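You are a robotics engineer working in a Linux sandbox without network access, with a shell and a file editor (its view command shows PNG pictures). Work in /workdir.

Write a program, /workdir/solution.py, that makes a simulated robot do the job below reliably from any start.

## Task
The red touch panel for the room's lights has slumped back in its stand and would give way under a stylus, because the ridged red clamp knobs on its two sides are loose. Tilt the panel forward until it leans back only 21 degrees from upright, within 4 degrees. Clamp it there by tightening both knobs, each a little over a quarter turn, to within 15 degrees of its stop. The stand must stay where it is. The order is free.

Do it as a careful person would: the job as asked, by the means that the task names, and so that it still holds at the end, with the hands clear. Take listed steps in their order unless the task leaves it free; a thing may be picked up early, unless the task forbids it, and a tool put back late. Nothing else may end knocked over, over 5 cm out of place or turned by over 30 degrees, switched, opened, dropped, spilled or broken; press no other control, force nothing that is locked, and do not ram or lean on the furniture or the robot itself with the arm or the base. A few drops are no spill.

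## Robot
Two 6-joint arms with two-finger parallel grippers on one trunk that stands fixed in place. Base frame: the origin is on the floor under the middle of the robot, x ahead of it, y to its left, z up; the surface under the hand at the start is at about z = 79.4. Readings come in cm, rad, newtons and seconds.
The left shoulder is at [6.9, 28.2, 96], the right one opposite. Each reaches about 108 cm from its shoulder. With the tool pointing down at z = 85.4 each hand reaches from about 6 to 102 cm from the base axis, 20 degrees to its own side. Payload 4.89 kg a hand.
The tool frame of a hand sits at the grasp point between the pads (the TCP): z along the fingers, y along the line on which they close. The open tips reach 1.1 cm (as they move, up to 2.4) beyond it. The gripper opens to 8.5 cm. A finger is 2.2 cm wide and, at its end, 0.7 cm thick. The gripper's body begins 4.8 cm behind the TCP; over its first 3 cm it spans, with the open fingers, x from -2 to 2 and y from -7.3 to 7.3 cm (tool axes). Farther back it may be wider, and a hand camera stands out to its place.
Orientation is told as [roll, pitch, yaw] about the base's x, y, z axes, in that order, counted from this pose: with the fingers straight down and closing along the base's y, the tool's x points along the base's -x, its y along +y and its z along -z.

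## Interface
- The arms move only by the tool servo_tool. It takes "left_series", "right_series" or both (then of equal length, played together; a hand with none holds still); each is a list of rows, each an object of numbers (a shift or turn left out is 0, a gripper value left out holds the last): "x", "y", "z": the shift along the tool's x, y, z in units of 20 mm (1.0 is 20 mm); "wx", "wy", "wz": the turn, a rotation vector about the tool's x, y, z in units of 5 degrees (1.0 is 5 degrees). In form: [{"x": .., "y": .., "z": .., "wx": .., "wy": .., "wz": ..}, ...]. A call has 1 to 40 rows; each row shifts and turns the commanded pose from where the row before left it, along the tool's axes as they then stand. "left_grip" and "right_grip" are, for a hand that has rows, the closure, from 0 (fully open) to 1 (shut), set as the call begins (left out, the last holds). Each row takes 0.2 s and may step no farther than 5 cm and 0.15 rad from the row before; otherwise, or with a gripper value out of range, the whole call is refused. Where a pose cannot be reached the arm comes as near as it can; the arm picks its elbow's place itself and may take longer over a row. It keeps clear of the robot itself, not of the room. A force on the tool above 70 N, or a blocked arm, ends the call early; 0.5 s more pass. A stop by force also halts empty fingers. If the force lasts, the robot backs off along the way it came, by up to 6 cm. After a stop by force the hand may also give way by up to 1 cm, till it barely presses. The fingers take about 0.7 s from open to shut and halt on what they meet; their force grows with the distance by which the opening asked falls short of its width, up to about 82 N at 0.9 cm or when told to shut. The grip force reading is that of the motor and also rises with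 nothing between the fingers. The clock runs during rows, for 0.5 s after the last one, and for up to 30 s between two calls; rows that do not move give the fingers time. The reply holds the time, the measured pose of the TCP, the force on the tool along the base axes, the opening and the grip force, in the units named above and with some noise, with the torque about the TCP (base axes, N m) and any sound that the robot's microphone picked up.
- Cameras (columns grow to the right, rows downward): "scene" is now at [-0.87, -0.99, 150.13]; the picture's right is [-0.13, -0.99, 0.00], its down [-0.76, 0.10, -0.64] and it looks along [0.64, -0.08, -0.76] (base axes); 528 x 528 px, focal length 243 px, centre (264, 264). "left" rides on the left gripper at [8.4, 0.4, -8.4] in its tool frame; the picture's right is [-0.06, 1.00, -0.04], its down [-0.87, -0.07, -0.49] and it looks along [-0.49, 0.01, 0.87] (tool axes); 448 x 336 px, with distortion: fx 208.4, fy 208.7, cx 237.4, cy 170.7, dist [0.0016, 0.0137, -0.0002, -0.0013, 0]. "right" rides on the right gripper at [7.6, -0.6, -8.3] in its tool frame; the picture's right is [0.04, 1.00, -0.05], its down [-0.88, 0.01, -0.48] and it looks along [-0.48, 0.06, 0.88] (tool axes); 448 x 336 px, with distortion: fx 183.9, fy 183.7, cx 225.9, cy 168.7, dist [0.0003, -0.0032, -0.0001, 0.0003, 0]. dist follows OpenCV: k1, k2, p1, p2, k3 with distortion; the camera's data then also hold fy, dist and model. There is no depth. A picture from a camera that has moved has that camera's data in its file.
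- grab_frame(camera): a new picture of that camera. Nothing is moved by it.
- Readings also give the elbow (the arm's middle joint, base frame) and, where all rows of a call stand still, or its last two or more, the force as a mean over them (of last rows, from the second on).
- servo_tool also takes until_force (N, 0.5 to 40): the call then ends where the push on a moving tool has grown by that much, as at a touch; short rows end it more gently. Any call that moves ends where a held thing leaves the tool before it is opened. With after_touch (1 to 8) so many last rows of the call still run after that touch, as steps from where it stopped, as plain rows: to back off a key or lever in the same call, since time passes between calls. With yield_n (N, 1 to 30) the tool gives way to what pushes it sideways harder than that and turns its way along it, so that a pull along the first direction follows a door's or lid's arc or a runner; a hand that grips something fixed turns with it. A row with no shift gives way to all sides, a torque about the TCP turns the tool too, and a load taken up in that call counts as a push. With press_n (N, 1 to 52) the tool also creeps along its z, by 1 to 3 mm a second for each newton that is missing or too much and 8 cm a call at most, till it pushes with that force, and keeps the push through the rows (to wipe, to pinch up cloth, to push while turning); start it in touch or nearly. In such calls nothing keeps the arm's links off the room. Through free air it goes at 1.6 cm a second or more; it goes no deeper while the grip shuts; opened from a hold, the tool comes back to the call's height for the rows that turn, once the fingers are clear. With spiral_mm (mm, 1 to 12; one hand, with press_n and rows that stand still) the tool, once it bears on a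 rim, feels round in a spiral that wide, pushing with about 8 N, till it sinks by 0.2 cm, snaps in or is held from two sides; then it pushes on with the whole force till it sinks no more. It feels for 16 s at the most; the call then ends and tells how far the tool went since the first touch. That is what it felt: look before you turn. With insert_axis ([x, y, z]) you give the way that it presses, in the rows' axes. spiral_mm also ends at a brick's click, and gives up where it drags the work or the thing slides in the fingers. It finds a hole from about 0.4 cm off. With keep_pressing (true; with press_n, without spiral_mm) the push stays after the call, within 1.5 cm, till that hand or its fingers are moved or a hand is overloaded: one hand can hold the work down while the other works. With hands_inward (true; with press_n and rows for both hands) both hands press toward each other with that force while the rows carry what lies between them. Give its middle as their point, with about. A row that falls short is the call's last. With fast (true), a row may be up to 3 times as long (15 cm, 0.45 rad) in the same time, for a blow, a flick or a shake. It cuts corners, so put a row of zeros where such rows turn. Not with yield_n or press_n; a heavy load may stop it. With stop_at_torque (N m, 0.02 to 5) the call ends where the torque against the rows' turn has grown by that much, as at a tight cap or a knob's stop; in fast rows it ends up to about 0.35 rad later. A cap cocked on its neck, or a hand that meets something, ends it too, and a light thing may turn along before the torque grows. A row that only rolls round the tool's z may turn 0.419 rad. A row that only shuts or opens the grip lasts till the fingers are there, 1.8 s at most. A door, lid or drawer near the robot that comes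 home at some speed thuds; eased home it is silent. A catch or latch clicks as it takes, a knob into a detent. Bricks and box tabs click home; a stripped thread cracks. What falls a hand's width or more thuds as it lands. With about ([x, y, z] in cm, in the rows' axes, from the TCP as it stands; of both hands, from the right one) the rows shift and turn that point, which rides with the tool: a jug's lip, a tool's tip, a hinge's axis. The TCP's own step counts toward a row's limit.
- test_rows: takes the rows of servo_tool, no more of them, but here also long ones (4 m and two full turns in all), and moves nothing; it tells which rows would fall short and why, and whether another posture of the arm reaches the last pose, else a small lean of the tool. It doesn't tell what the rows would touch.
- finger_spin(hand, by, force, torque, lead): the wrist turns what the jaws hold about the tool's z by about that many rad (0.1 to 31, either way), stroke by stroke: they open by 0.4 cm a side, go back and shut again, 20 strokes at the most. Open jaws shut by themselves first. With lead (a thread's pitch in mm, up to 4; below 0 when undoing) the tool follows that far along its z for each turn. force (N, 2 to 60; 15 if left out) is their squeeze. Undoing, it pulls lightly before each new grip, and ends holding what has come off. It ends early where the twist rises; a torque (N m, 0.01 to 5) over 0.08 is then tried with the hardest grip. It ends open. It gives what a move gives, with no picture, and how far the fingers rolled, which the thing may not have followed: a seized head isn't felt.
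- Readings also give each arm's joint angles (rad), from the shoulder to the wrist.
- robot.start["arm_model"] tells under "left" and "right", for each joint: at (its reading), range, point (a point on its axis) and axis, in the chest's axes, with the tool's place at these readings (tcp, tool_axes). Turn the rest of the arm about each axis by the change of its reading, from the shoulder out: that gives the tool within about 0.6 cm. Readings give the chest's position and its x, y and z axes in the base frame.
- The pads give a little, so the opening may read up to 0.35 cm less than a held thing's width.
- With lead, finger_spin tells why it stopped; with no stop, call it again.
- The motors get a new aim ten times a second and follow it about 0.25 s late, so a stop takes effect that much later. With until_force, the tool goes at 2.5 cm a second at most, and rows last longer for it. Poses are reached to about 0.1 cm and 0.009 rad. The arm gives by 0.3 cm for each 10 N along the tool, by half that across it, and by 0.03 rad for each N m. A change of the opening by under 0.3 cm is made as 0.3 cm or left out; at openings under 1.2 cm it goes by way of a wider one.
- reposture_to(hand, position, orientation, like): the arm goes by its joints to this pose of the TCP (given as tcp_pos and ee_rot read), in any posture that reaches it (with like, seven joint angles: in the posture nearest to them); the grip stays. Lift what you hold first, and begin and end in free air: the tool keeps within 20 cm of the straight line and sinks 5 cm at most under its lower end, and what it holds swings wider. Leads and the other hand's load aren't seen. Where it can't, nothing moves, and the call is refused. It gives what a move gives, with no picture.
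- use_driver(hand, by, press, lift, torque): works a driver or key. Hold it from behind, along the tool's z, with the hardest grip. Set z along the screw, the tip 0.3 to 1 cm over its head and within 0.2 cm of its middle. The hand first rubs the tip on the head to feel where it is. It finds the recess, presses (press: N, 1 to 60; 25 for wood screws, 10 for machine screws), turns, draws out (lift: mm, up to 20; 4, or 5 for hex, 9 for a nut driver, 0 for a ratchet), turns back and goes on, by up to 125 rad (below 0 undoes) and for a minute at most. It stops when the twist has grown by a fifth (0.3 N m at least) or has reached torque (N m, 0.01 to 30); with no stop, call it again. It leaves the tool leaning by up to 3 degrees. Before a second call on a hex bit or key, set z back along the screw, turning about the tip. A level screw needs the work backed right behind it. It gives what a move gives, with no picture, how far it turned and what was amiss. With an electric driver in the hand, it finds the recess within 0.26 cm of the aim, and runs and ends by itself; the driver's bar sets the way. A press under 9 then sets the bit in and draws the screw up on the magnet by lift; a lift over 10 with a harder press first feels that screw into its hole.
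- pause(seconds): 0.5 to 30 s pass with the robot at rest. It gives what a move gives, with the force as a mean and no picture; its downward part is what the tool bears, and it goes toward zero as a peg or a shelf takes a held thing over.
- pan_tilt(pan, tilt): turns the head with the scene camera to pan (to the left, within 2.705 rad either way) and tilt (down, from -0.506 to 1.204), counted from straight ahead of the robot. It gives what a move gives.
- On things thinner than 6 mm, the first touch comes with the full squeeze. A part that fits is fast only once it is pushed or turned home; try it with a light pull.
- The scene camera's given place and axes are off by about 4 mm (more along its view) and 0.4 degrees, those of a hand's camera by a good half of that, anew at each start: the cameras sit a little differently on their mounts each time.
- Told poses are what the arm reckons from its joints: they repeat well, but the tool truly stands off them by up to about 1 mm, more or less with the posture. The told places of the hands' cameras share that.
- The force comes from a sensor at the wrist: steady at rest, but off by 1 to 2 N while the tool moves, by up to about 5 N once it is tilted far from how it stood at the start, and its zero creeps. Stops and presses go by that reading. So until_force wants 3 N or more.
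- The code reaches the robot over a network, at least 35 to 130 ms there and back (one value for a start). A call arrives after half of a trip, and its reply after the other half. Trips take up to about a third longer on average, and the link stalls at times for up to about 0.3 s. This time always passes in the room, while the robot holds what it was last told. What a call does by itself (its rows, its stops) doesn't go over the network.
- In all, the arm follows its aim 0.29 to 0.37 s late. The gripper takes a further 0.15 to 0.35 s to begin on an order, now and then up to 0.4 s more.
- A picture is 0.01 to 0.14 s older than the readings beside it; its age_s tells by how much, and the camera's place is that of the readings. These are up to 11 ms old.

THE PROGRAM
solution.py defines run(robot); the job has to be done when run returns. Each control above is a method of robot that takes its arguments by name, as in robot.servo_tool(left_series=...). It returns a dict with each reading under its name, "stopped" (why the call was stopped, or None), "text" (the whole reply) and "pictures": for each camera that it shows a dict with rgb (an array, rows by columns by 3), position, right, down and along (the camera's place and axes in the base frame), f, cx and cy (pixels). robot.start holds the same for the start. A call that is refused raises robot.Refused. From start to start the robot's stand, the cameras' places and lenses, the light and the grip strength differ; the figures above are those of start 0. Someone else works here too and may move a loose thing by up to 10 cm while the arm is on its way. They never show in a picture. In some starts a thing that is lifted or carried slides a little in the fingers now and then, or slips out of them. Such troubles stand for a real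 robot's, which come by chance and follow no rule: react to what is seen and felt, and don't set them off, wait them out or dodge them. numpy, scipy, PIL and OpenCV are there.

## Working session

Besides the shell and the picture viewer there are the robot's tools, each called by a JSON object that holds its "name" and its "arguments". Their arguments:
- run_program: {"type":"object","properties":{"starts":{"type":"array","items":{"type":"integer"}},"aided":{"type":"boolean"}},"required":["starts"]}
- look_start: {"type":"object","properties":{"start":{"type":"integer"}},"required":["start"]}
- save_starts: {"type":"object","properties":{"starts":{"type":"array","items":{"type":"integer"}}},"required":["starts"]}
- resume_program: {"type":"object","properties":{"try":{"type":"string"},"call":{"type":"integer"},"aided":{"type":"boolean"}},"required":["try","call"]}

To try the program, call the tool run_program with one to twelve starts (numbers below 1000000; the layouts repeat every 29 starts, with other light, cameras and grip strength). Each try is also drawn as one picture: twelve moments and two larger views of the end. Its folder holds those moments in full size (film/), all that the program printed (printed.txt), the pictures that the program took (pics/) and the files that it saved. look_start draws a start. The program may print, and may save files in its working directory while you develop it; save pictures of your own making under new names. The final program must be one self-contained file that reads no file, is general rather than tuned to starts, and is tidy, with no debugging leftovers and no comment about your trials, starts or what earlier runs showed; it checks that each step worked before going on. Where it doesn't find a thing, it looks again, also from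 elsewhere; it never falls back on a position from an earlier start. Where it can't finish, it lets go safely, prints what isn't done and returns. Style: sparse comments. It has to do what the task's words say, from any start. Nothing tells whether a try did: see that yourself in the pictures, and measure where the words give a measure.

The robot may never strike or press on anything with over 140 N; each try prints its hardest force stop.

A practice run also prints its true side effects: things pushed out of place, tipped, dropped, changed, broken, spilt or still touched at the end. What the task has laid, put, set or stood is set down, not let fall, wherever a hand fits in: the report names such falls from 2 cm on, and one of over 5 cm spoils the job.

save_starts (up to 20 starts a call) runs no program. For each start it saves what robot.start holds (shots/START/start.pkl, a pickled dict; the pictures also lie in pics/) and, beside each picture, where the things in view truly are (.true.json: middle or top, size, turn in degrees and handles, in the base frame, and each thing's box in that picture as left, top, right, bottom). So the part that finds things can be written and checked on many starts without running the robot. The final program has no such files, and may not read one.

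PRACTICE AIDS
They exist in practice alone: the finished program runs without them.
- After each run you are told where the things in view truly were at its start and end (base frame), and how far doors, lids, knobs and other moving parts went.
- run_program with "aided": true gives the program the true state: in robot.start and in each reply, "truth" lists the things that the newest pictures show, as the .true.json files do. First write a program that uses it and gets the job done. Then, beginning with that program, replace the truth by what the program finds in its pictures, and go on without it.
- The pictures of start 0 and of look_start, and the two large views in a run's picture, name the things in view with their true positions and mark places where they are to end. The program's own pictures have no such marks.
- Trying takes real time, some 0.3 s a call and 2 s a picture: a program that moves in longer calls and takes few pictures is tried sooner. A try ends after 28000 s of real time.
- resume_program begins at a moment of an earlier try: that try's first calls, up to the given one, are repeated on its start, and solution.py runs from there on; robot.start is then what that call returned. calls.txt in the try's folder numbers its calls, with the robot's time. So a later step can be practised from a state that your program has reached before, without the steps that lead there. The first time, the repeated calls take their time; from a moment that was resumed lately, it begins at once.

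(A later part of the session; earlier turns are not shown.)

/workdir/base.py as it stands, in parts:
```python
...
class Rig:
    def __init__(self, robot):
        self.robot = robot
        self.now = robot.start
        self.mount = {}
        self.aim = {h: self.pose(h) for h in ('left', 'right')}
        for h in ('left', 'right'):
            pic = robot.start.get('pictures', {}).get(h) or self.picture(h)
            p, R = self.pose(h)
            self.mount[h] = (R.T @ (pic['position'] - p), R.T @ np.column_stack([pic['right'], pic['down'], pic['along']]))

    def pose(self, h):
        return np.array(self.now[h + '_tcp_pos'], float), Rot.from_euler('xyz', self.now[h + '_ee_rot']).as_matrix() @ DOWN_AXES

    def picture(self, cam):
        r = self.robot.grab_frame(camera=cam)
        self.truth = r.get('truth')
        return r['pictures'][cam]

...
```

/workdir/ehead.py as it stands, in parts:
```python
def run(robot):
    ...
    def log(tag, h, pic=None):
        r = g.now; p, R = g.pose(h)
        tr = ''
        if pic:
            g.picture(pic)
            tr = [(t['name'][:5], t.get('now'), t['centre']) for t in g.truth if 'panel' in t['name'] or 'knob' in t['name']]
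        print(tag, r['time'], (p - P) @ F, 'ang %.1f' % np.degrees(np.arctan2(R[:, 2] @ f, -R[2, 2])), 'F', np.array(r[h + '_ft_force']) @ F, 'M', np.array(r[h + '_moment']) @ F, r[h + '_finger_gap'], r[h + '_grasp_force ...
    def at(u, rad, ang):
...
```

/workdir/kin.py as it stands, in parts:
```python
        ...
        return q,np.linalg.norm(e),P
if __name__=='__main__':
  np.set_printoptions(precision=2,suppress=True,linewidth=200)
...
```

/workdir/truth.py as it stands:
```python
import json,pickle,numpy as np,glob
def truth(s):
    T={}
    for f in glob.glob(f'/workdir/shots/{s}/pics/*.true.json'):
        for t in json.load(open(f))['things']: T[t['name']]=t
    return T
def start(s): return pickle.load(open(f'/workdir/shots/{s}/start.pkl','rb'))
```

```bash
cd /workdir; cat > main.py <<'E'
"""Tilt the touch panel to its lean and tighten both clamp knobs. Units: cm, degrees, N, N m."""
import cv2
import numpy as np
from scipy.ndimage import map_coordinates
from scipy.optimize import least_squares
from scipy.spatial.transform import Rotation

HANDS = ("left", "right")
UP = np.array([0.0, 0.0, 1.0])
FINGERS_DOWN = np.diag([-1.0, 1.0, -1.0])
FULL_GAP = 8.5

TARGET_LEAN = 21.0
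LEAN_AIM = 1.5
LEAN_TOLERANCE = 4.0
QUARTER_TURN = 90.0
MOST_TURN = 150.0
STOP_TORQUE = 0.35

# The panel's shape at scale 1, from the middle of its hinge: along the hinge, up the face, out of the face.
SCREEN = np.array([[-5.8, -3.7, 0.6], [5.9, -3.7, 0.6], [5.9, 3.4, 0.6], [-5.8, 3.4, 0.6]])
HALF_WIDTH = 9.05
TOP_EDGE = 6.4
THICKNESS = 2.35
KNOB_DIAMETER = 3.45

# Each hand takes the knob at its end of the hinge; clockwise from outside is a turn of -SIDE about the hinge.
SIDE = {"left": 1, "right": -1}
# Leans of the tool over a stroke; beyond the left one's end the wrist hangs too near the desk.
STROKE_STARTS = {"left": (-20, -26, -32, -38), "right": (-10, 0, 10)}
STROKE_END = {"left": -50, "right": 25}

# How far a fit may move: hinge (3), yaw, lean, scale, camera shift (3), camera turn (3), screen glow (px).
FIRST_SIGHT = np.array([99, 99, 99, 99, 25, 0.01] + [1e-3] * 7)
SURVEY = np.array([99, 99, 99, 99, 99, 1, 0.2, 0.2, 0.3, 0.25, 0.25, 0.25, 0.2])
RECHECK = np.array([99, 99, 0.05, 99, 99] + [1e-4] * 8)
PIXEL_NOISE = 0.25


class Trouble(Exception):
    pass


def unit(v):
    return v / np.linalg.norm(v)


def turn(axis, degrees):
    return Rotation.from_rotvec(axis * degrees, degrees=True).as_matrix()


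class Camera:
    def __init__(self, picture):
        self.rgb = np.asarray(picture["rgb"], np.float32)
        self.position = np.array(picture["position"], float)
        self.axes = np.column_stack([picture["right"], picture["down"], picture["along"]])
        self.f = picture["f"]
        self.matrix = np.array([[self.f, 0, picture["cx"]], [0, picture.get("fy", self.f), picture["cy"]], [0, 0, 1]])
        self.distortion = np.array(picture.get("dist", np.zeros(5)), float)

    def normalise(self, pixels):
        return cv2.undistortPoints(pixels.reshape(-1, 1, 2), self.matrix, self.distortion).reshape(-1, 2)


class Panel:
    """The panel's pose and size, with the errors of the camera that measured them."""

    def __init__(self, state):
        self.state = np.array(state, float)
        self.hinge = self.state[:3]
        self.yaw, self.lean, self.scale = self.state[3:6]
        self.axis, self.front, _ = turn(UP, self.yaw).T

    def screen_in(self, camera):
        face = turn(self.axis, self.lean) @ np.column_stack([self.axis, UP, self.front])
        points = (self.hinge + self.scale * SCREEN @ face.T - camera.position) @ camera.axes
        points = (points - self.state[6:9]) @ turn(self.state[9:12], 1.0)
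        corners = points[:, :2] / points[:, 2:]
        sides = [corners - np.roll(corners, k, axis=0) for k in (1, -1)]
        outward = sum(side / np.linalg.norm(side, axis=1, keepdims=True) for side in sides)
        return corners + outward * self.state[12] / camera.f

    def fitted(self, views, freedom):
        """The panel that best explains the views, and the misfit in pixels."""
        def misfit(state):
            return np.concatenate([(Panel(state).screen_in(cam) - seen).ravel() * cam.f for cam, seen in views])

        def residuals(state):
            return np.r_[misfit(state) / PIXEL_NOISE, (state - self.state) / freedom]

        state = least_squares(residuals, self.state, method="lm", max_nfev=400).x
        return Panel(state), np.sqrt(np.mean(misfit(state) ** 2))

    def shift_from(self, other):
        ends = [HALF_WIDTH * self.scale * side * (self.axis - other.axis) for side in (1, -1)]
        return max(np.linalg.norm(self.hinge - other.hinge + end) for end in ends)

    def tool_pose(self, along, out, lean):
        """The tool pointing at the hinge line and closing across it."""
        axes = turn(self.axis, lean) @ turn(UP, self.yaw) @ FINGERS_DOWN
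        return self.hinge + along * self.axis - out * axes[:, 2], axes

    def edge_pose(self, back=0.0):
        return self.tool_pose(-5.0 * self.scale, TOP_EDGE * self.scale + 0.4 + back, self.lean)

    def knob_pose(self, hand, lean, back=0.0):
        # Far enough out for the gripper's body to pass the panel's side.
        return self.tool_pose(SIDE[hand] * (HALF_WIDTH * self.scale + 2.35), 0.7 + back, lean)

    def swung(self, pose, degrees):
        rotation = turn(self.axis, degrees)
        return self.hinge + rotation @ (pose[0] - self.hinge), rotation @ pose[1]

    def lean_of(self, pose):
        pointing = pose[1][:, 2]
        return np.degrees(np.arctan2(pointing @ self.front, -pointing[2]))


def rough_quad(contour):
    """The four hull points that span most of the contour, or None if it is no quadrilateral."""
    hull = cv2.convexHull(contour)
    points = hull.reshape(-1, 2).astype(float)
    while len(points) > 4:
        a, b = np.roll(points, 1, axis=0) - points, np.roll(points, -1, axis=0) - points
        points = np.delete(points, np.argmin(np.abs(a[:, 0] * b[:, 1] - a[:, 1] * b[:, 0])), axis=0)
    if len(points) < 4 or cv2.contourArea(points.astype(np.float32)) < 0.75 * cv2.contourArea(hull):
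        return None
    return points


def sharpen_quad(brightness, quad):
    """Move each side of the quad onto the bright-to-dark edge beside it."""
    offsets = np.arange(-3, 3.01, 0.25)
    lines = []
    for a, b in zip(quad, np.roll(quad, -1, axis=0)):
        outward = unit(np.array([b[1] - a[1], a[0] - b[0]]))
        bases = a + np.linspace(0.12, 0.88, 40)[:, None] * (b - a)
        samples = bases[:, None] + offsets[:, None] * outward
        profiles = map_coordinates(brightness, [samples[..., 1], samples[..., 0]], order=1, mode="nearest")
        fall = -np.gradient(profiles, axis=1)
        weight = np.clip(fall - 0.3 * fall.max(axis=1, keepdims=True), 1e-6, None)
        edge = bases + (weight @ offsets / weight.sum(axis=1))[:, None] * outward
        dx, dy, x, y = cv2.fitLine(edge.astype(np.float32), cv2.DIST_HUBER, 0.3, 0.01, 0.001).ravel()
        lines.append([dy, -dx, dx * y - dy * x])
    corners = np.cross(np.roll(lines, 1, axis=0), lines).astype(float)
    if np.abs(corners[:, 2]).min() < 0.2:
        return quad
    return corners[:, :2] / corners[:, 2:]


def screen_candidates(camera):
    """The corners of each blue quadrilateral in a red frame, with the frame's redness."""
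    red, green, blue = cv2.GaussianBlur(camera.rgb, (0, 0), 0.7).transpose(2, 0, 1)
    mask = ((blue > 110) & (blue > 1.25 * red + 15)).astype(np.uint8)
    mask = cv2.morphologyEx(mask, cv2.MORPH_CLOSE, np.ones((3, 3), np.uint8))
    redness = (red - green) / (red + green + 20)
    for contour in cv2.findContours(mask, cv2.RETR_EXTERNAL, cv2.CHAIN_APPROX_SIMPLE)[0]:
        size = np.sqrt(cv2.contourArea(contour))
        x, y, w, h = cv2.boundingRect(contour)
        whole = min(x, y, mask.shape[1] - x - w, mask.shape[0] - y - h) > 2
        quad = rough_quad(contour) if size > 7 and whole else None
        if quad is None:
            continue
        outside = cv2.fillConvexPoly(np.ones_like(mask), cv2.convexHull(contour), 0)
        distance = cv2.distanceTransform(outside, cv2.DIST_L2, 3)
        frame = np.median(redness[(distance > 0.1 * size) & (distance < 0.2 * size + 1)])
        if frame > 0.25:
            for _ in range(2):
                quad = sharpen_quad(green + blue, quad)
            yield frame, camera.normalise(quad)


def sight(camera):
    """A rough panel and its view (camera, screen corners) from one picture, or None."""
    for _, corners in sorted(screen_candidates(camera), key=lambda found: -found[0]):
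        fits = []
        for first in range(4):
            seen = np.roll(corners, -first, axis=0)
            rays = np.c_[seen, np.ones(4)] @ camera.axes.T
            if rays[:, 2].max() > -0.05:
                continue
            level = rays / -rays[:, 2:]
            along = level[1] - level[0] + level[2] - level[3]
            depth = np.linalg.norm(SCREEN[1] - SCREEN[0]) / np.linalg.norm(seen[1] - seen[0])
            hinge = camera.position + 0.8 * depth * rays.mean(axis=0)
            guess = Panel([*hinge, np.degrees(np.arctan2(along[1], along[0])), 35, 0.95] + [0] * 7)
            panel, misfit = guess.fitted([(camera, seen)], FIRST_SIGHT)
            in_reach = np.linalg.norm(panel.hinge[:2]) < 125 and 50 < panel.hinge[2] < 115
            if misfit < 1.2 and -10 < panel.lean < 65 and in_reach:
                fits.append((misfit, panel, (camera, seen)))
        if fits:
            return min(fits, key=lambda fit: fit[0])[1:]
    return None


def rows_through(poses, step=3.5, swing=7.0):
    rows = []
    for (start, axes), (end, end_axes) in zip(poses, poses[1:]):
        twist = Rotation.from_matrix(axes.T @ end_axes).as_rotvec(degrees=True)
        count = int(max(np.linalg.norm(end - start) / step, np.linalg.norm(twist) / swing)) + 1
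        for i in range(count):
            shift = (end - start) @ axes @ turn(twist, i / count)
            values = np.r_[shift / 2, twist / 5] / count
            rows.append(dict(zip(("x", "y", "z", "wx", "wy", "wz"), values.tolist())))
    return rows


class Arms:
    def __init__(self, robot):
        self.robot = robot
        self.reading = robot.start

    def pose(self, hand):
        axes = Rotation.from_euler("xyz", self.reading[hand + "_ee_rot"]).as_matrix() @ FINGERS_DOWN
        return np.array(self.reading[hand + "_tcp_pos"], float), axes

    def gap(self, hand):
        return self.reading[hand + "_finger_gap"]

    def moment(self, hand):
        return np.array(self.reading[hand + "_moment"], float)

    def camera(self, name):
        return Camera(self.robot.grab_frame(camera=name)["pictures"][name])

    def reaches(self, hand, pose):
        rows = rows_through([self.pose(hand), pose], step=10, swing=20)
        return "fall short" not in self.robot.test_rows(**{hand + "_series": rows})["text"]

    def move(self, paths, step=3.5, swing=7.0, **options):
        """Take each hand through its poses and let it settle; False if it was stopped on the way."""
        rows = {hand: rows_through([self.pose(hand), *poses], step, swing) for hand, poses in paths.items()}
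        count = max(map(len, rows.values())) + 3
        for first in range(0, count, 40):
            series = {hand + "_series": (own + [{"x": 0.0}] * (count - len(own)))[first:first + 40]
                      for hand, own in rows.items()}
            self.reading = self.robot.servo_tool(**series, **options)
            if self.reading["stopped"]:
                return False
        return True

    def travel(self, paths, **pace):
        if not self.move(paths, **pace):
            raise Trouble(f"a move was stopped ({self.reading['stopped']})")

    def set_gap(self, hands, gap):
        orders = {}
        for hand in hands:
            orders[hand + "_series"] = [{"x": 0.0}] * 6
            orders[hand + "_grip"] = float(np.clip(1 - gap / FULL_GAP, 0, 1))
        self.reading = self.robot.servo_tool(**orders)

    def back_off(self, hands, distance):
        poses = {hand: self.pose(hand) for hand in hands}
        self.travel({hand: [(at - distance * axes[:, 2], axes)] for hand, (at, axes) in poses.items()}, step=1.5)


class Job:
    def __init__(self, robot):
        self.robot = robot
        self.arms = Arms(robot)
        self.panel = None
        self.engaged = ()
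        self.tilted = False
        self.tight = set()
        self.turned = dict.fromkeys(HANDS, 0.0)

    def search_pictures(self):
        yield self.arms.camera("scene")
        yield self.arms.camera("left")
        poses = {hand: self.arms.pose(hand) for hand in HANDS}
        self.arms.travel({hand: [(at + [-6, 0, 8], axes), (at + [-12, 10 * SIDE[hand], 10], axes)]
                          for hand, (at, axes) in poses.items()})
        for pan, tilt in ((0.0, 0.7), (0.5, 0.8), (-0.5, 0.8)):
            self.robot.pan_tilt(pan=pan, tilt=tilt)
            yield self.arms.camera("scene")
        for hand in HANDS:
            yield self.arms.camera(hand)

    def look_from(self, pose):
        if not self.arms.reaches("left", pose):
            return None
        self.arms.travel({"left": [pose]})
        return sight(self.arms.camera("left"))

    @staticmethod
    def facing(panel, ahead, above, aside):
        """A pose of the left hand from which its camera looks down at the screen from the front."""
        around = turn(UP, aside)
        axes = around @ turn(panel.axis, -20) @ turn(UP, panel.yaw - 90) @ FINGERS_DOWN
        return panel.hinge + around @ (ahead * panel.front + above * UP), axes

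    def survey(self, rough):
        found = self.look_from(self.facing(rough, 15, 24, 10))
        if not found:
            return None
        rough, views = found[0], [found[1]]
        for pose in (self.facing(rough, 7, 14, 35), self.facing(rough, 5, 14, 0),
                     rough.tool_pose(6, 14, -18), rough.tool_pose(-2, 14, -30), rough.tool_pose(6, 10, -48)):
            found = self.look_from(pose)
            if found:
                views.append(found[1])
        panel, misfit = rough.fitted(views, SURVEY)
        return panel if len(views) >= 4 and misfit < 0.7 else None

    def locate(self):
        for _ in range(3):
            found = next(filter(None, map(sight, self.search_pictures())), None)
            if not found:
                raise Trouble("the panel is nowhere to be seen")
            self.panel = self.survey(found[0])
            if self.panel:
                return
        raise Trouble("the close views of the panel do not agree")

    def recheck(self):
        """The panel as one new close picture shows it, or None."""
        for lean in (-48, -40):
            found = self.look_from(self.panel.tool_pose(6, 10, lean))
            if found:
                panel, misfit = self.panel.fitted([found[1]], RECHECK)
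                if misfit < 1.0:
                    return panel
        return None

    def still_there(self):
        seen = self.recheck()
        if not seen or seen.shift_from(self.panel) > 1.0:
            return False
        self.panel = seen
        return True

    def relocate(self):
        poses = {hand: self.arms.pose(hand) for hand in HANDS}
        self.arms.travel({hand: [(at + [-4, 0, 10], axes), (at + [-14, 8 * SIDE[hand], 14], axes)]
                          for hand, (at, axes) in poses.items()})
        self.locate()

    def let_go(self):
        hands, self.engaged = self.engaged, ()
        if hands:
            self.arms.set_gap(hands, 6.0)
            self.arms.back_off(hands, 10 if "left" in hands else 6)

    def take(self, poses, width):
        """Go in gently and close on something of this width; False if it isn't there."""
        self.engaged = tuple(poses)
        self.arms.set_gap(poses, width + 2.8)
        for hand, pose in poses.items():
            if not self.arms.move({hand: [pose]}, step=1.0, until_force=8):
                return False
        self.arms.travel({hand: [pose] for hand, pose in poses.items()})
        if any(np.linalg.norm(self.arms.pose(hand)[0] - pose[0]) > 0.4 for hand, pose in poses.items()):
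            return False
        return self.squeeze(poses, width)

    def squeeze(self, hands, width):
        self.arms.set_gap(hands, width - 0.5)
        return all(-0.3 < self.arms.gap(hand) - width < 0.4 for hand in hands)

    def swing(self, degrees):
        """Turn each hand about the hinge by its angle."""
        count = int(max(map(abs, degrees.values())) / 2.5) + 1
        self.arms.travel({hand: [self.panel.swung(self.arms.pose(hand), angle * (i + 1) / count) for i in range(count)]
                          for hand, angle in degrees.items()})

    def tilt(self):
        for _ in range(5):
            self.arms.travel({"right": [self.panel.edge_pose(back=6)]})
            if not self.still_there():
                self.relocate()
                continue
            if abs(self.panel.lean - TARGET_LEAN) < LEAN_AIM:
                self.tilted = True
                return
            if not self.take({"right": self.panel.edge_pose()}, THICKNESS * self.panel.scale):
                self.let_go()
                self.relocate()
                continue
            for _ in range(3):
                self.swing({"right": TARGET_LEAN - self.panel.lean})
                if not self.still_there() or abs(self.panel.lean - TARGET_LEAN) < LEAN_AIM / 2:
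                    break
            self.let_go()
        raise Trouble("the panel could not be brought to its lean")

    def stroke_start(self, hand):
        for lean in STROKE_STARTS[hand]:
            at, axes = self.panel.knob_pose(hand, lean)
            if self.arms.reaches(hand, (at + [1.0, 0, 0], axes)):
                return lean
        raise Trouble(f"the {hand} knob is out of reach")

    def take_knobs(self):
        for _ in range(3):
            starts = {hand: self.stroke_start(hand) for hand in HANDS}
            self.arms.travel({"right": [self.panel.knob_pose("right", starts["right"], back=12)]})
            if self.still_there():
                self.arms.travel({hand: [self.panel.knob_pose(hand, starts[hand], back=9)] for hand in HANDS})
                poses = {hand: self.panel.knob_pose(hand, starts[hand]) for hand in HANDS}
                if self.take(poses, KNOB_DIAMETER * self.panel.scale):
                    return starts
                self.let_go()
            self.relocate()
        raise Trouble("the knobs could not be gripped")

    def resistance(self, hand):
        return SIDE[hand] * self.arms.moment(hand) @ self.panel.axis

    def room(self, hand):
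        return SIDE[hand] * (self.panel.lean_of(self.arms.pose(hand)) - STROKE_END[hand])

    def stroke(self):
        """Twist the loose knobs against each other, so that their torques on the stand cancel."""
        slack = {hand: self.resistance(hand) for hand in HANDS}
        felt = dict.fromkeys(HANDS, 0)
        while loose := [hand for hand in HANDS if hand not in self.tight]:
            room = min(map(self.room, loose))
            if room < 1.5:
                return
            angle = min(room, np.clip(QUARTER_TURN - max(self.turned[hand] for hand in loose), 3, 10))
            self.swing({hand: -SIDE[hand] * angle for hand in loose})
            for hand in loose:
                self.turned[hand] += angle
                felt[hand] = felt[hand] + 1 if self.resistance(hand) - slack[hand] > STOP_TORQUE else 0
                if felt[hand] >= 2 and self.turned[hand] > QUARTER_TURN:
                    self.tight.add(hand)

    def clamp(self):
        starts = self.take_knobs()
        width = KNOB_DIAMETER * self.panel.scale
        self.stroke()
        while loose := [hand for hand in HANDS if hand not in self.tight]:
            if max(self.turned.values()) > MOST_TURN:
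                raise Trouble("no stop was felt")
            self.arms.set_gap(loose, width + 1.8)
            self.arms.travel({hand: [self.panel.knob_pose(hand, starts[hand])] for hand in loose}, swing=4.0)
            if not self.squeeze(loose, width):
                self.let_go()
                starts = self.take_knobs()
            self.stroke()
        self.swing({hand: SIDE[hand] * 1.0 for hand in HANDS})
        self.let_go()

    def do(self):
        self.locate()
        self.tilt()
        self.clamp()
        seen = self.recheck()
        self.arms.back_off(HANDS, 8)
        if not seen:
            raise Trouble("the panel could not be seen for the last check")
        self.tilted = abs(seen.lean - TARGET_LEAN) < LEAN_TOLERANCE
        if not self.tilted:
            raise Trouble(f"the clamped panel leans {seen.lean:.1f} degrees")
        print(f"Done: the panel leans {seen.lean:.1f} degrees and both knobs are at their stops.")


def run(robot):
    job = Job(robot)
    try:
        job.do()
    except (Trouble, robot.Refused) as trouble:
        undone = [] if job.tilted else ["tilting the panel"]
        undone += [f"tightening the {hand} knob" for hand in HANDS if hand not in job.tight]
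        print(f"Stopped: {trouble}. Not done: {', '.join(undone) or 'the last check'}.")
        try:
            job.let_go()
        except (Trouble, robot.Refused) as second:
            print(f"The hands could not be drawn clear: {second}.")
E
cat > dbg.py <<'E'


np.set_printoptions(precision=2, suppress=True, linewidth=200)
_log = open('log.txt', 'w')
def _p(*a): print(*a, file=_log, flush=True)
def _wrap(cls, name, after):
    fn = getattr(cls, name)
    def w(self, *a, **k):
        r = fn(self, *a, **k); after(self, r, *a, **k); return r
    setattr(cls, name, w)
def _st(j, hands):
    r = j.arms.reading; P = j.panel; F = np.column_stack([P.axis, P.front, UP])
    return ' | '.join('%s %s %.1f F%s M%s gap %.2f %.0f' % (h[0], (j.arms.pose(h)[0] - P.hinge) @ F, P.lean_of(j.arms.pose(h)), np.round(np.array(r[h + '_ft_force']) @ F, 1), j.arms.moment(h) @ F, r[h + '_finger_gap'], r[h + '_grasp_force']) for h in hands) + ''.join(l for l in r['text'].split('\n') if 'sound' in l.lower() or 'hear' in l.lower())
_wrap(Panel, 'fitted', lambda s, r, v, fr: fr is not FIRST_SIGHT and _p('fit', len(v), r[0].state, '%.2f' % r[1]))
_wrap(Job, 'swing', lambda s, r, d: _p('swing %.0f+%.0f' % (max(s.turned.values()), abs(list(d.values())[0])), _st(s, s.engaged)))
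_wrap(Job, 'squeeze', lambda s, r, h, w: _p('squeeze', r, '%.2f' % w, _st(s, s.engaged)))
_wrap(Job, 'look_from', lambda s, r, p: r is None and _p('NOT SEEN'))
_wrap(Job, 'relocate', lambda s, r: _p('RELOCATED'))
_wrap(Arms, 'reaches', lambda s, r, h, p: r or _p('UNREACHABLE', h, p[0]))
_wrap(Arms, 'move', lambda s, r, *a, **k: r or _p('STOPPED', s.reading['stopped']))
E
cat > t_scene.py <<'E'
from main import *
from truth import *
import time,os
np.set_printoptions(precision=1,suppress=True)
for s in sorted(map(int,os.listdir('shots'))):
    d=start(s);T=truth(s).get('touch panel')
    out=[]
    for c in ('scene','left','right'):
        t=time.time();cam=Camera(d['pictures'][c]);r=sight(cam)
        out.append((c,[round(float(x[0]),2) for x in screen_candidates(cam)],r and (r[0].hinge-T['pivot'],round(r[0].yaw-np.degrees(np.arctan2(T['axis'][1],T['axis'][0]))),round(r[0].lean)),round(time.time()-t,1)))
    print(s,*out)
E
python3 t_scene.py; python3 -c "
from main import *
import pickle
np.set_printoptions(precision=2,suppress=True,linewidth=200)
S=pickle.load(open('runs/002_start0/shots.pkl','rb'));V=[]
for h,p,_ in S:
    r=sight(Camera(p));print(h,r and r[0].state[:6])
    if h=='left':V.append(r[1]);g=r[0]
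p,e=g.fitted(V,SURVEY);print(p.state,e)
"
```

```text
0 ('scene', [0.64], (array([-4.7,  0.2,  3.6]), 0, 48), 0.1) ('left', [], None, 0.0) ('right', [0.47], None, 0.8)
1 ('scene', [0.73], (array([ 0.9,  0.5, -0.5]), 1, 47), 0.1) ('left', [0.71], None, 0.8) ('right', [0.57], (array([ 1.4,  1.1, -0.5]), 0, 45), 0.1)
2 ('scene', [0.61], (array([ 2. , -0.3, -1.8]), 0, 47), 0.1) ('left', [], None, 0.0) ('right', [0.38], None, 0.6)
3 ('scene', [0.71], (array([-3.9,  0.2,  4.3]), 0, 46), 0.1) ('left', [0.33], None, 0.8) ('right', [0.46], None, 0.8)
4 ('scene', [0.6], (array([-1. , -0.7,  0.8]), 0, 44), 0.1) ('left', [0.74], None, 0.5) ('right', [], None, 0.0)
5 ('scene', [0.64], (array([ 0.4, -0.3, -1.1]), 0, 46), 0.2) ('left', [], None, 0.0) ('right', [0.46], (array([ 1.5,  2. , -1.5]), 0, 45), 0.1)
6 ('scene', [0.69], (array([ 2.8, -0.5, -1.5]), 0, 46), 0.1) ('left', [0.72], None, 0.3) ('right', [0.53], None, 0.7)
7 ('scene', [0.63], (array([ 1.6,  0.9, -0.6]), 0, 46), 0.5) ('left', [], None, 0.0) ('right', [0.39], (array([ 0.7,  3.6, -3. ]), 0, 44), 0.4)
8 ('scene', [0.71], (array([-6.3,  0.1,  4.8]), 1, 48), 0.1) ('left', [], None, 0.0) ('right', [0.47], (array([-0.2, -0.2,  0.5]), 0, 45), 0.1)
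9 ('scene', [0.69], (array([-3.3, -0.8,  2.5]), 1, 45), 0.1) ('left', [0.63], None, 0.7) ('right', [], None, 0.0)
10 ('scene', [0.61], (array([-4.6,  0.1,  3.9]), 0, 47), 0.1) ('left', [0.56], None, 0.6) ('right', [0.42], None, 0.4)
11 ('scene', [0.67], (array([ 1.6,  1.1, -2.3]), 0, 45), 0.2) ('left', [], None, 0.0) ('right', [0.38], (array([ 2.3,  3.5, -3.5]), 0, 44), 0.2)
12 ('scene', [0.63], (array([-4.8,  0.1,  4.3]), 0, 45), 0.1) ('left', [0.6], None, 0.7) ('right', [0.34], (array([ 0.4,  1.7, -1.2]), 0, 45), 0.1)
13 ('scene', [0.67], (array([-5.6,  0.2,  4.7]), 0, 46), 0.1) ('left', [0.68], None, 0.3) ('right', [0.44], None, 0.8)
14 ('scene', [0.65], (array([ 2.3,  0.2, -2. ]), 0, 47), 0.3) ('left', [0.67], (array([ 1.7, -3.1, -3.4]), 0, 45), 0.1) ('right', [0.43], None, 0.5)
15 ('scene', [0.68], (array([ 0.2,  0.4, -0.1]), 0, 46), 0.1) ('left', [0.61], None, 0.6) ('right', [], None, 0.0)
16 ('scene', [0.65], (array([-7.6,  0.4,  6.9]), 0, 45), 0.1) ('left', [0.72], (array([-1.6,  2. ,  1.6]), 0, 48), 0.1) ('right', [0.44], None, 0.5)
17 ('scene', [0.58], (array([ 3.4,  0.4, -2.8]), 1, 46), 0.1) ('left', [0.69], (array([ 1.2, -1.2, -2.1]), 1, 54), 0.1) ('right', [0.4], (array([ 3.1,  2.8, -2.8]), 0, 45), 0.1)
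left [76.47 -1.36 87.93 28.04 49.42  0.95]
left [76.65 -1.72 87.57 28.38 45.25  0.95]
left [76.91 -1.62 87.72 28.09 45.21  0.95]
left [76.76 -1.59 87.51 28.29 44.99  0.95]
left [76.21 -0.97 88.21 28.1  48.07  0.95]
right [75.94 -2.54 87.83 28.15 45.37  0.95]
right None
right None
[76.94 -1.97 87.4  27.98 45.38  0.99  0.11  0.18 -0.38  0.05  0.05  0.17 -0.03] 0.284476612672183
```

```bash
cd /workdir; cat main.py dbg.py > solution.py; cat >> solution.py <<'E'
def run(robot):
    Job(robot).locate()
E
```

```text
(no output)
```

{"name": "run_program", "arguments": {"starts": [1,7,13,14,16,6]}}

```text
start 1: the program ran to its end; ended at 18 s after 19 calls; force stops 0; side effects: none; picture: runs/005_start1/film.png
truly, at the start (base frame, cm): touch panel middle [79.0, 12.0, 80.1], turned to 45.0 degrees (shut 21.0, open 50.0); left clamp knob middle [86.8, 17.9, 80.1], turned to 100.0 degrees (shut 0.0, open 120.0); right clamp knob middle [71.3, 5.9, 80.1], turned to 100.0 degrees (shut 0.0, open 120.0); sponge middle [76.0, -24.9, 74.6]; stylus middle [68.6, 33.3, 73.3], turned -80.0 degrees; lid middle [87.7, 45.3, 93.5], turned -85.0 degrees; computer mouse middle [75.9, 46.7, 74.8], turned -79.0 degrees; water bottle middle [87.7, 45.3, 83.4], turned -85.0 degrees
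truly, at the end (base frame, cm): touch panel middle [79.0, 12.0, 80.1], turned to 45.0 degrees (shut 21.0, open 50.0); left clamp knob middle [86.8, 17.9, 80.1], turned to 100.0 degrees (shut 0.0, open 120.0); right clamp knob middle [71.3, 5.9, 80.1], turned to 100.0 degrees (shut 0.0, open 120.0); panel stand middle [79.1, 12.0, 77.1], turned -142.0 degrees; tin lid middle [93.0, 28.7, 80.5], turned -22.0 degrees; tea tin middle [93.0, 28.7, 76.9], turned -22.0 degrees; stylus middle [68.6, 33.3, 73.3], turned -80.0 degrees; battery power button middle [102.7, 11.3, 87.8], slid to -0.0 (shut 0.0, open 0.1); sticker middle [102.7, 11.3, 81.4], turned -85.0 degrees; water bottle middle [87.7, 45.3, 83.4], turned -85.0 degrees; test button middle [102.9, 9.5, 87.8], slid to -0.0 (shut 0.0, open 0.1); computer mouse middle [75.9, 46.7, 74.8], turned -79.0 degrees; sponge middle [76.0, -24.9, 74.6]; backup battery middle [117.7, 12.1, 85.5], turned -85.0 degrees
truly, parts that move: touch panel turns from 21 (shut) to 50 (open) degrees: 45 at the start, 45 to 45 on the way, 45 at the end; left clamp knob turns from 0 (shut) to 120 (open) degrees: 100 at the start, 100 to 100 on the way, 100 at the end; right clamp knob turns from 0 (shut) to 120 (open) degrees: 100 at the start, 100 to 100 on the way, 100 at the end; battery power button slides from 0 (shut) to 1 (open) mm: -0 at the start, -0 to -0 on the way, -0 at the end; mute button slides from 0 (shut) to 1 (open) mm: -0 at the start, -0 to -0 on the way, -0 at the end; test button slides from 0 (shut) to 1 (open) mm: -0 at the start, -0 to -0 on the way, -0 at the end

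start 7: the program ran to its end; ended at 18 s after 19 calls; force stops 0; side effects: none; picture: runs/005_start7/film.png
truly, at the start (base frame, cm): touch panel middle [57.0, -1.9, 79.3], turned to 45.0 degrees (shut 21.0, open 50.0); left clamp knob middle [65.2, 3.1, 79.3], turned to 100.0 degrees (shut 0.0, open 120.0); right clamp knob middle [48.8, -7.3, 79.3], turned to 100.0 degrees (shut 0.0, open 120.0); lid middle [68.7, 30.1, 92.6], turned -90.0 degrees; water bottle middle [68.7, 30.1, 82.6], turned -90.0 degrees; computer mouse middle [57.1, 32.6, 74.2], turned -84.0 degrees; tin lid middle [72.3, 13.3, 79.7], turned -28.0 degrees; sponge middle [43.4, -30.0, 73.9]; stylus middle [48.7, 21.0, 72.6], turned -52.0 degrees; tea tin middle [72.3, 13.3, 76.1], turned -28.0 degrees; test button middle [80.3, -6.7, 86.9], slid to -0.0 (shut 0.0, open 0.1); panel stand middle [57.0, -2.0, 76.3], turned -148.0 degrees; panel cord middle [76.6, 46.8, 72.8]; sticker middle [80.3, -4.9, 80.6], turned -90.0 degrees; keyboard middle [67.0, 59.2, 73.6], turned -88.0 degrees
truly, at the end (base frame, cm): touch panel middle [57.0, -1.9, 79.3], turned to 45.0 degrees (shut 21.0, open 50.0); left clamp knob middle [65.2, 3.1, 79.3], turned to 100.0 degrees (shut 0.0, open 120.0); right clamp knob middle [48.8, -7.3, 79.3], turned to 100.0 degrees (shut 0.0, open 120.0); panel stand middle [57.0, -2.0, 76.3], turned -148.0 degrees; tin lid middle [72.3, 13.3, 79.7], turned -28.0 degrees; tea tin middle [72.3, 13.3, 76.1], turned -28.0 degrees; stylus middle [48.7, 21.0, 72.6], turned -52.0 degrees; battery power button middle [80.3, -4.9, 86.9], slid to -0.0 (shut 0.0, open 0.1); sticker middle [80.3, -4.9, 80.6], turned -90.0 degrees; test button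 middle [80.3, -6.7, 86.9], slid to -0.0 (shut 0.0, open 0.1); lid middle [68.7, 30.1, 92.6], turned -90.0 degrees; sponge middle [43.4, -30.0, 73.9]; backup battery middle [95.2, -5.5, 84.6], turned -90.0 degrees
truly, parts that move: touch panel turns from 21 (shut) to 50 (open) degrees: 45 at the start, 45 to 45 on the way, 45 at the end; left clamp knob turns from 0 (shut) to 120 (open) degrees: 100 at the start, 100 to 100 on the way, 100 at the end; right clamp knob turns from 0 (shut) to 120 (open) degrees: 100 at the start, 100 to 100 on the way, 100 at the end; test button slides from 0 (shut) to 1 (open) mm: -0 at the start, -0 to -0 on the way, -0 at the end; battery power button slides from 0 (shut) to 1 (open) mm: -0 at the start, -0 to -0 on the way, -0 at the end; mute button slides from 0 (shut) to 1 (open) mm: -0 at the start, -0 to -0 on the way, -0 at the end

start 13: the program ran to its end; ended at 19 s after 19 calls; force stops 0; side effects: none; picture: runs/005_start13/film.png
truly, at the start (base frame, cm): touch panel middle [75.2, -3.5, 89.3], turned to 45.0 degrees (shut 21.0, open 50.0); right clamp knob middle [65.5, -8.3, 89.4], turned to 100.0 degrees (shut 0.0, open 120.0); stylus middle [70.4, 24.3, 81.8], turned -100.0 degrees; sponge middle [56.8, -36.0, 83.3]; lid middle [92.2, 30.6, 104.2], turned -97.0 degrees; computer mouse middle [79.7, 34.8, 83.7], turned -91.0 degrees; panel stand middle [75.2, -3.5, 86.1], turned -154.0 degrees; water bottle middle [92.2, 30.6, 93.0], turned -97.0 degrees; tin lid middle [94.1, 11.5, 89.6], turned -34.0 degrees
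truly, at the end (base frame, cm): touch panel middle [75.2, -3.5, 89.3], turned to 45.0 degrees (shut 21.0, open 50.0); left clamp knob middle [85.0, 1.1, 89.4], turned to 100.0 degrees (shut 0.0, open 120.0); right clamp knob middle [65.5, -8.3, 89.4], turned to 100.0 degrees (shut 0.0, open 120.0); panel stand middle [75.2, -3.5, 86.1], turned -154.0 degrees; tin lid middle [94.1, 11.5, 89.6], turned -34.0 degrees; tea tin middle [94.1, 11.5, 85.7], turned -34.0 degrees; stylus middle [70.4, 24.3, 81.8], turned -100.0 degrees; lid middle [92.2, 30.6, 104.2], turned -97.0 degrees; water bottle middle [92.2, 30.6, 93.0], turned -97.0 degrees; battery power button middle [100.7, -9.7, 97.8], slid to -0.0 (shut 0.0, open 0.2); sticker middle [100.6, -9.7, 90.8], turned -97.0 degrees; test button middle [100.4, -11.7, 97.8], slid to -0.0 (shut 0.0, open 0.2); computer mouse middle [79.7, 34.8, 83.7], turned -91.0 degrees; sponge middle [56.8, -36.0, 83.3]
truly, parts that move: touch panel turns from 21 (shut) to 50 (open) degrees: 45 at the start, 45 to 45 on the way, 45 at the end; right clamp knob turns from 0 (shut) to 120 (open) degrees: 100 at the start, 100 to 100 on the way, 100 at the end; left clamp knob turns from 0 (shut) to 120 (open) degrees: 100 at the start, 100 to 100 on the way, 100 at the end; mute button slides from 0 (shut) to 2 (open) mm: -0 at the start, -0 to -0 on the way, -0 at the end; battery power button slides from 0 (shut) to 2 (open) mm: -0 at the start, -0 to -0 on the way, -0 at the end; test button slides from 0 (shut) to 2 (open) mm: -0 at the start, -0 to -0 on the way, -0 at the end

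start 14: the program ran to its end; ended at 17 s after 19 calls; force stops 0; side effects: none; picture: runs/005_start14/film.png
truly, at the start (base frame, cm): touch panel middle [74.4, 0.2, 78.4], turned to 45.0 degrees (shut 21.0, open 50.0); right clamp knob middle [66.2, -4.8, 78.4], turned to 100.0 degrees (shut 0.0, open 120.0); sponge middle [58.1, -32.8, 73.0]; lid middle [87.0, 31.5, 91.5], turned -92.0 degrees; stylus middle [67.4, 22.6, 71.7], turned -115.0 degrees; computer mouse middle [75.6, 34.3, 73.3], turned -86.0 degrees; water bottle middle [87.0, 31.5, 81.6], turned -92.0 degrees; panel stand middle [74.4, 0.1, 75.5], turned -150.0 degrees
truly, at the end (base frame, cm): touch panel middle [74.4, 0.2, 78.4], turned to 45.0 degrees (shut 21.0, open 50.0); left clamp knob middle [82.7, 4.9, 78.4], turned to 100.0 degrees (shut 0.0, open 120.0); right clamp knob middle [66.2, -4.8, 78.4], turned to 100.0 degrees (shut 0.0, open 120.0); panel stand middle [74.4, 0.1, 75.5], turned -150.0 degrees; tin lid middle [90.1, 14.7, 78.8], turned -30.0 degrees; tea tin middle [90.1, 14.7, 75.2], turned -30.0 degrees; stylus middle [67.4, 22.6, 71.7], turned -115.0 degrees; sticker middle [97.4, -3.5, 79.6], turned -92.0 degrees; test button middle [97.3, -5.3, 85.9], slid to -0.0 (shut 0.0, open 0.1); water bottle middle [87.0, 31.5, 81.6], turned -92.0 degrees; sponge middle [58.1, -32.8, 73.0]; backup battery middle [112.1, -4.6, 83.6], turned -92.0 degrees
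truly, parts that move: touch panel turns from 21 (shut) to 50 (open) degrees: 45 at the start, 45 to 45 on the way, 45 at the end; right clamp knob turns from 0 (shut) to 120 (open) degrees: 100 at the start, 100 to 100 on the way, 100 at the end; left clamp knob turns from 0 (shut) to 120 (open) degrees: 100 at the start, 100 to 100 on the way, 100 at the end; battery power button slides from 0 (shut) to 1 (open) mm: -0 at the start, -0 to -0 on the way, -0 at the end; mute button slides from 0 (shut) to 1 (open) mm: -0 at the start, -0 to -0 on the way, -0 at the end; test button slides from 0 (shut) to 1 (open) mm: -0 at the start, -0 to -0 on the way, -0 at the end

start 16: the program ran to its end; ended at 18 s after 19 calls; force stops 0; side effects: none; picture: runs/005_start16/film.png
truly, at the start (base frame, cm): touch panel middle [75.8, -2.7, 89.2], turned to 45.0 degrees (shut 21.0, open 50.0); left clamp knob middle [85.3, 2.5, 89.2], turned to 100.0 degrees (shut 0.0, open 120.0); right clamp knob middle [66.5, -8.1, 89.2], turned to 100.0 degrees (shut 0.0, open 120.0); stylus middle [67.3, 24.7, 81.6], turned -123.0 degrees; lid middle [90.6, 32.3, 104.0], turned -93.0 degrees; computer mouse middle [77.9, 35.7, 83.5], turned -87.0 degrees; sponge middle [58.3, -37.8, 83.1]; water bottle middle [90.6, 32.3, 92.8], turned -93.0 degrees; tin lid middle [93.7, 13.4, 89.6], turned -31.0 degrees
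truly, at the end (base frame, cm): touch panel middle [75.8, -2.7, 89.2], turned to 45.0 degrees (shut 21.0, open 50.0); left clamp knob middle [85.3, 2.5, 89.2], turned to 100.0 degrees (shut 0.0, open 120.0); right clamp knob middle [66.5, -8.1, 89.2], turned to 100.0 degrees (shut 0.0, open 120.0); panel stand middle [75.9, -2.8, 85.9], turned -151.0 degrees; tin lid middle [93.7, 13.4, 89.6], turned -31.0 degrees; tea tin middle [93.7, 13.4, 85.6], turned -31.0 degrees; stylus middle [67.3, 24.7, 81.6], turned -123.0 degrees; lid middle [90.6, 32.3, 104.0], turned -93.0 degrees; water bottle middle [90.6, 32.3, 92.8], turned -93.0 degrees; battery power button middle [101.6, -7.3, 97.6], slid to -0.0 (shut 0.0, open 0.2); sticker middle [101.6, -7.3, 90.6], turned -93.0 degrees; test button middle [101.5, -9.3, 97.6], slid to -0.0 (shut 0.0, open 0.2); computer mouse middle [77.9, 35.7, 83.5], turned -87.0 degrees; sponge middle [58.3, -37.8, 83.1]
truly, parts that move: touch panel turns from 21 (shut) to 50 (open) degrees: 45 at the start, 45 to 45 on the way, 45 at the end; left clamp knob turns from 0 (shut) to 120 (open) degrees: 100 at the start, 100 to 100 on the way, 100 at the end; right clamp knob turns from 0 (shut) to 120 (open) degrees: 100 at the start, 100 to 100 on the way, 100 at the end; battery power button slides from 0 (shut) to 2 (open) mm: -0 at the start, -0 to -0 on the way, -0 at the end; mute button slides from 0 (shut) to 2 (open) mm: -0 at the start, -0 to -0 on the way, -0 at the end; test button slides from 0 (shut) to 2 (open) mm: -0 at the start, -0 to -0 on the way, -0 at the end

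start 6: the program ran to its end; ended at 17 s after 19 calls; force stops 0; side effects: none; picture: runs/005_start6/film.png
truly, at the start (base frame, cm): touch panel middle [78.4, 1.2, 78.5], turned to 45.0 degrees (shut 21.0, open 50.0); right clamp knob middle [70.3, -3.7, 78.5], turned to 100.0 degrees (shut 0.0, open 120.0); sponge middle [63.9, -30.6, 73.2]; lid middle [91.1, 31.9, 91.5], turned -93.0 degrees; stylus middle [72.8, 24.1, 71.9], turned -38.0 degrees; computer mouse middle [79.9, 34.8, 73.5], turned -87.0 degrees; water bottle middle [91.1, 31.9, 81.7], turned -93.0 degrees; panel stand middle [78.4, 1.1, 75.6], turned -150.0 degrees; tin lid middle [93.9, 15.4, 78.7], turned -30.0 degrees
truly, at the end (base frame, cm): touch panel middle [78.4, 1.2, 78.5], turned to 45.0 degrees (shut 21.0, open 50.0); left clamp knob middle [86.7, 5.8, 78.5], turned to 100.0 degrees (shut 0.0, open 120.0); right clamp knob middle [70.3, -3.7, 78.5], turned to 100.0 degrees (shut 0.0, open 120.0); panel stand middle [78.4, 1.1, 75.6], turned -150.0 degrees; tin lid middle [93.9, 15.4, 78.7], turned -30.0 degrees; tea tin middle [93.9, 15.4, 75.3], turned -30.0 degrees; stylus middle [72.8, 24.1, 71.9], turned -38.0 degrees; sticker middle [101.0, -2.6, 79.7], turned -93.0 degrees; battery power button middle [101.0, -2.7, 85.9], slid to -0.0 (shut 0.0, open 0.1); test button middle [100.9, -4.4, 85.9], slid to -0.0 (shut 0.0, open 0.1); water bottle middle [91.1, 31.9, 81.7], turned -93.0 degrees; lid middle [91.1, 31.9, 91.5], turned -93.0 degrees; computer mouse middle [79.9, 34.8, 73.5], turned -87.0 degrees; sponge middle [63.9, -30.6, 73.2]; backup battery middle [115.5, -3.8, 83.7], turned -93.0 degrees; far video light middle [121.9, 24.7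, 88.3], turned -111.0 degrees
truly, parts that move: touch panel turns from 21 (shut) to 50 (open) degrees: 45 at the start, 45 to 45 on the way, 45 at the end; right clamp knob turns from 0 (shut) to 120 (open) degrees: 100 at the start, 100 to 100 on the way, 100 at the end; left clamp knob turns from 0 (shut) to 120 (open) degrees: 100 at the start, 100 to 100 on the way, 100 at the end; battery power button slides from 0 (shut) to 1 (open) mm: -0 at the start, -0 to -0 on the way, -0 at the end; mute button slides from 0 (shut) to 1 (open) mm: -0 at the start, -0 to -0 on the way, -0 at the end; test button slides from 0 (shut) to 1 (open) mm: -0 at the start, -0 to -0 on the way, -0 at the end
```

```bash
cd /workdir; tail runs/*/log.txt
```

```text
==> runs/005_start1/log.txt <==
fit 6 [78.97 11.91 80.33 37.69 44.23  0.91  0.19  0.25  0.29  0.15 -0.15 -0.12  0.11] 0.35

==> runs/005_start13/log.txt <==
fit 6 [74.99 -3.51 89.6  26.02 44.81  1.   -0.16 -0.07 -0.15 -0.23 -0.06  0.28 -0.07] 0.22

==> runs/005_start14/log.txt <==
NOT SEEN
NOT SEEN
fit 4 [74.36  0.15 78.6  30.15 47.53  0.91  0.33  0.12 -0.7  -0.29  0.05  0.18 -0.24] 0.54

==> runs/005_start16/log.txt <==
fit 6 [75.72 -2.71 89.32 29.5  44.93  1.   -0.08  0.01 -0.3  -0.07 -0.11 -0.15  0.16] 0.23

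==> runs/005_start6/log.txt <==
NOT SEEN
fit 5 [78.28  1.12 78.69 30.3  45.76  0.88 -0.28  0.02  0.16 -0.09  1.1   0.09 -0.5 ] 0.56

==> runs/005_start7/log.txt <==
fit 6 [56.77 -2.06 79.44 32.2  44.5   0.9  -0.03  0.17 -0.23 -0.11 -0.24 -0.22 -0.03] 0.32
```

```bash
cd /workdir; cat > ov.py <<'E'
import sys,glob,json
from main import *
def load(f):
    d=json.load(open(f[:-4]+'.json'));d['rgb']=cv2.imread(f)[...,::-1];return Camera(d)
if __name__=='__main__':
  ims=[]
  for r in sys.argv[1:]:
    for f in (sorted(glob.glob(f'runs/{r}/pics/*left.png'))[1:] if not r.endswith('png') else [r]):
        c=load(f);im=cv2.resize(cv2.imread(f),None,fx=2,fy=2,interpolation=cv2.INTER_CUBIC)
        for sc,q in screen_candidates(c):
            px=cv2.projectPoints(np.c_[q,np.ones(4)],np.zeros(3),np.zeros(3),c.matrix,c.distortion)[0].reshape(-1,2)
            cv2.polylines(im,[np.int32((px*2+.5)*16)],True,(0,255,0),1,cv2.LINE_AA,4)
        im=im[30:500,240:720].copy()
        cv2.putText(im,f[5:]+(' ok' if sight(c) else ' NO'),(4,16),0,.5,(255,255,255),1);ims.append(im)
  while len(ims)%4: ims.append(ims[0]*0)
  cv2.imwrite('m1.png',np.vstack([np.hstack(ims[i:i+4]) for i in range(0,len(ims),4)]))
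E
python3 ov.py 005_start14 005_start6
```

```text
(no output)
```

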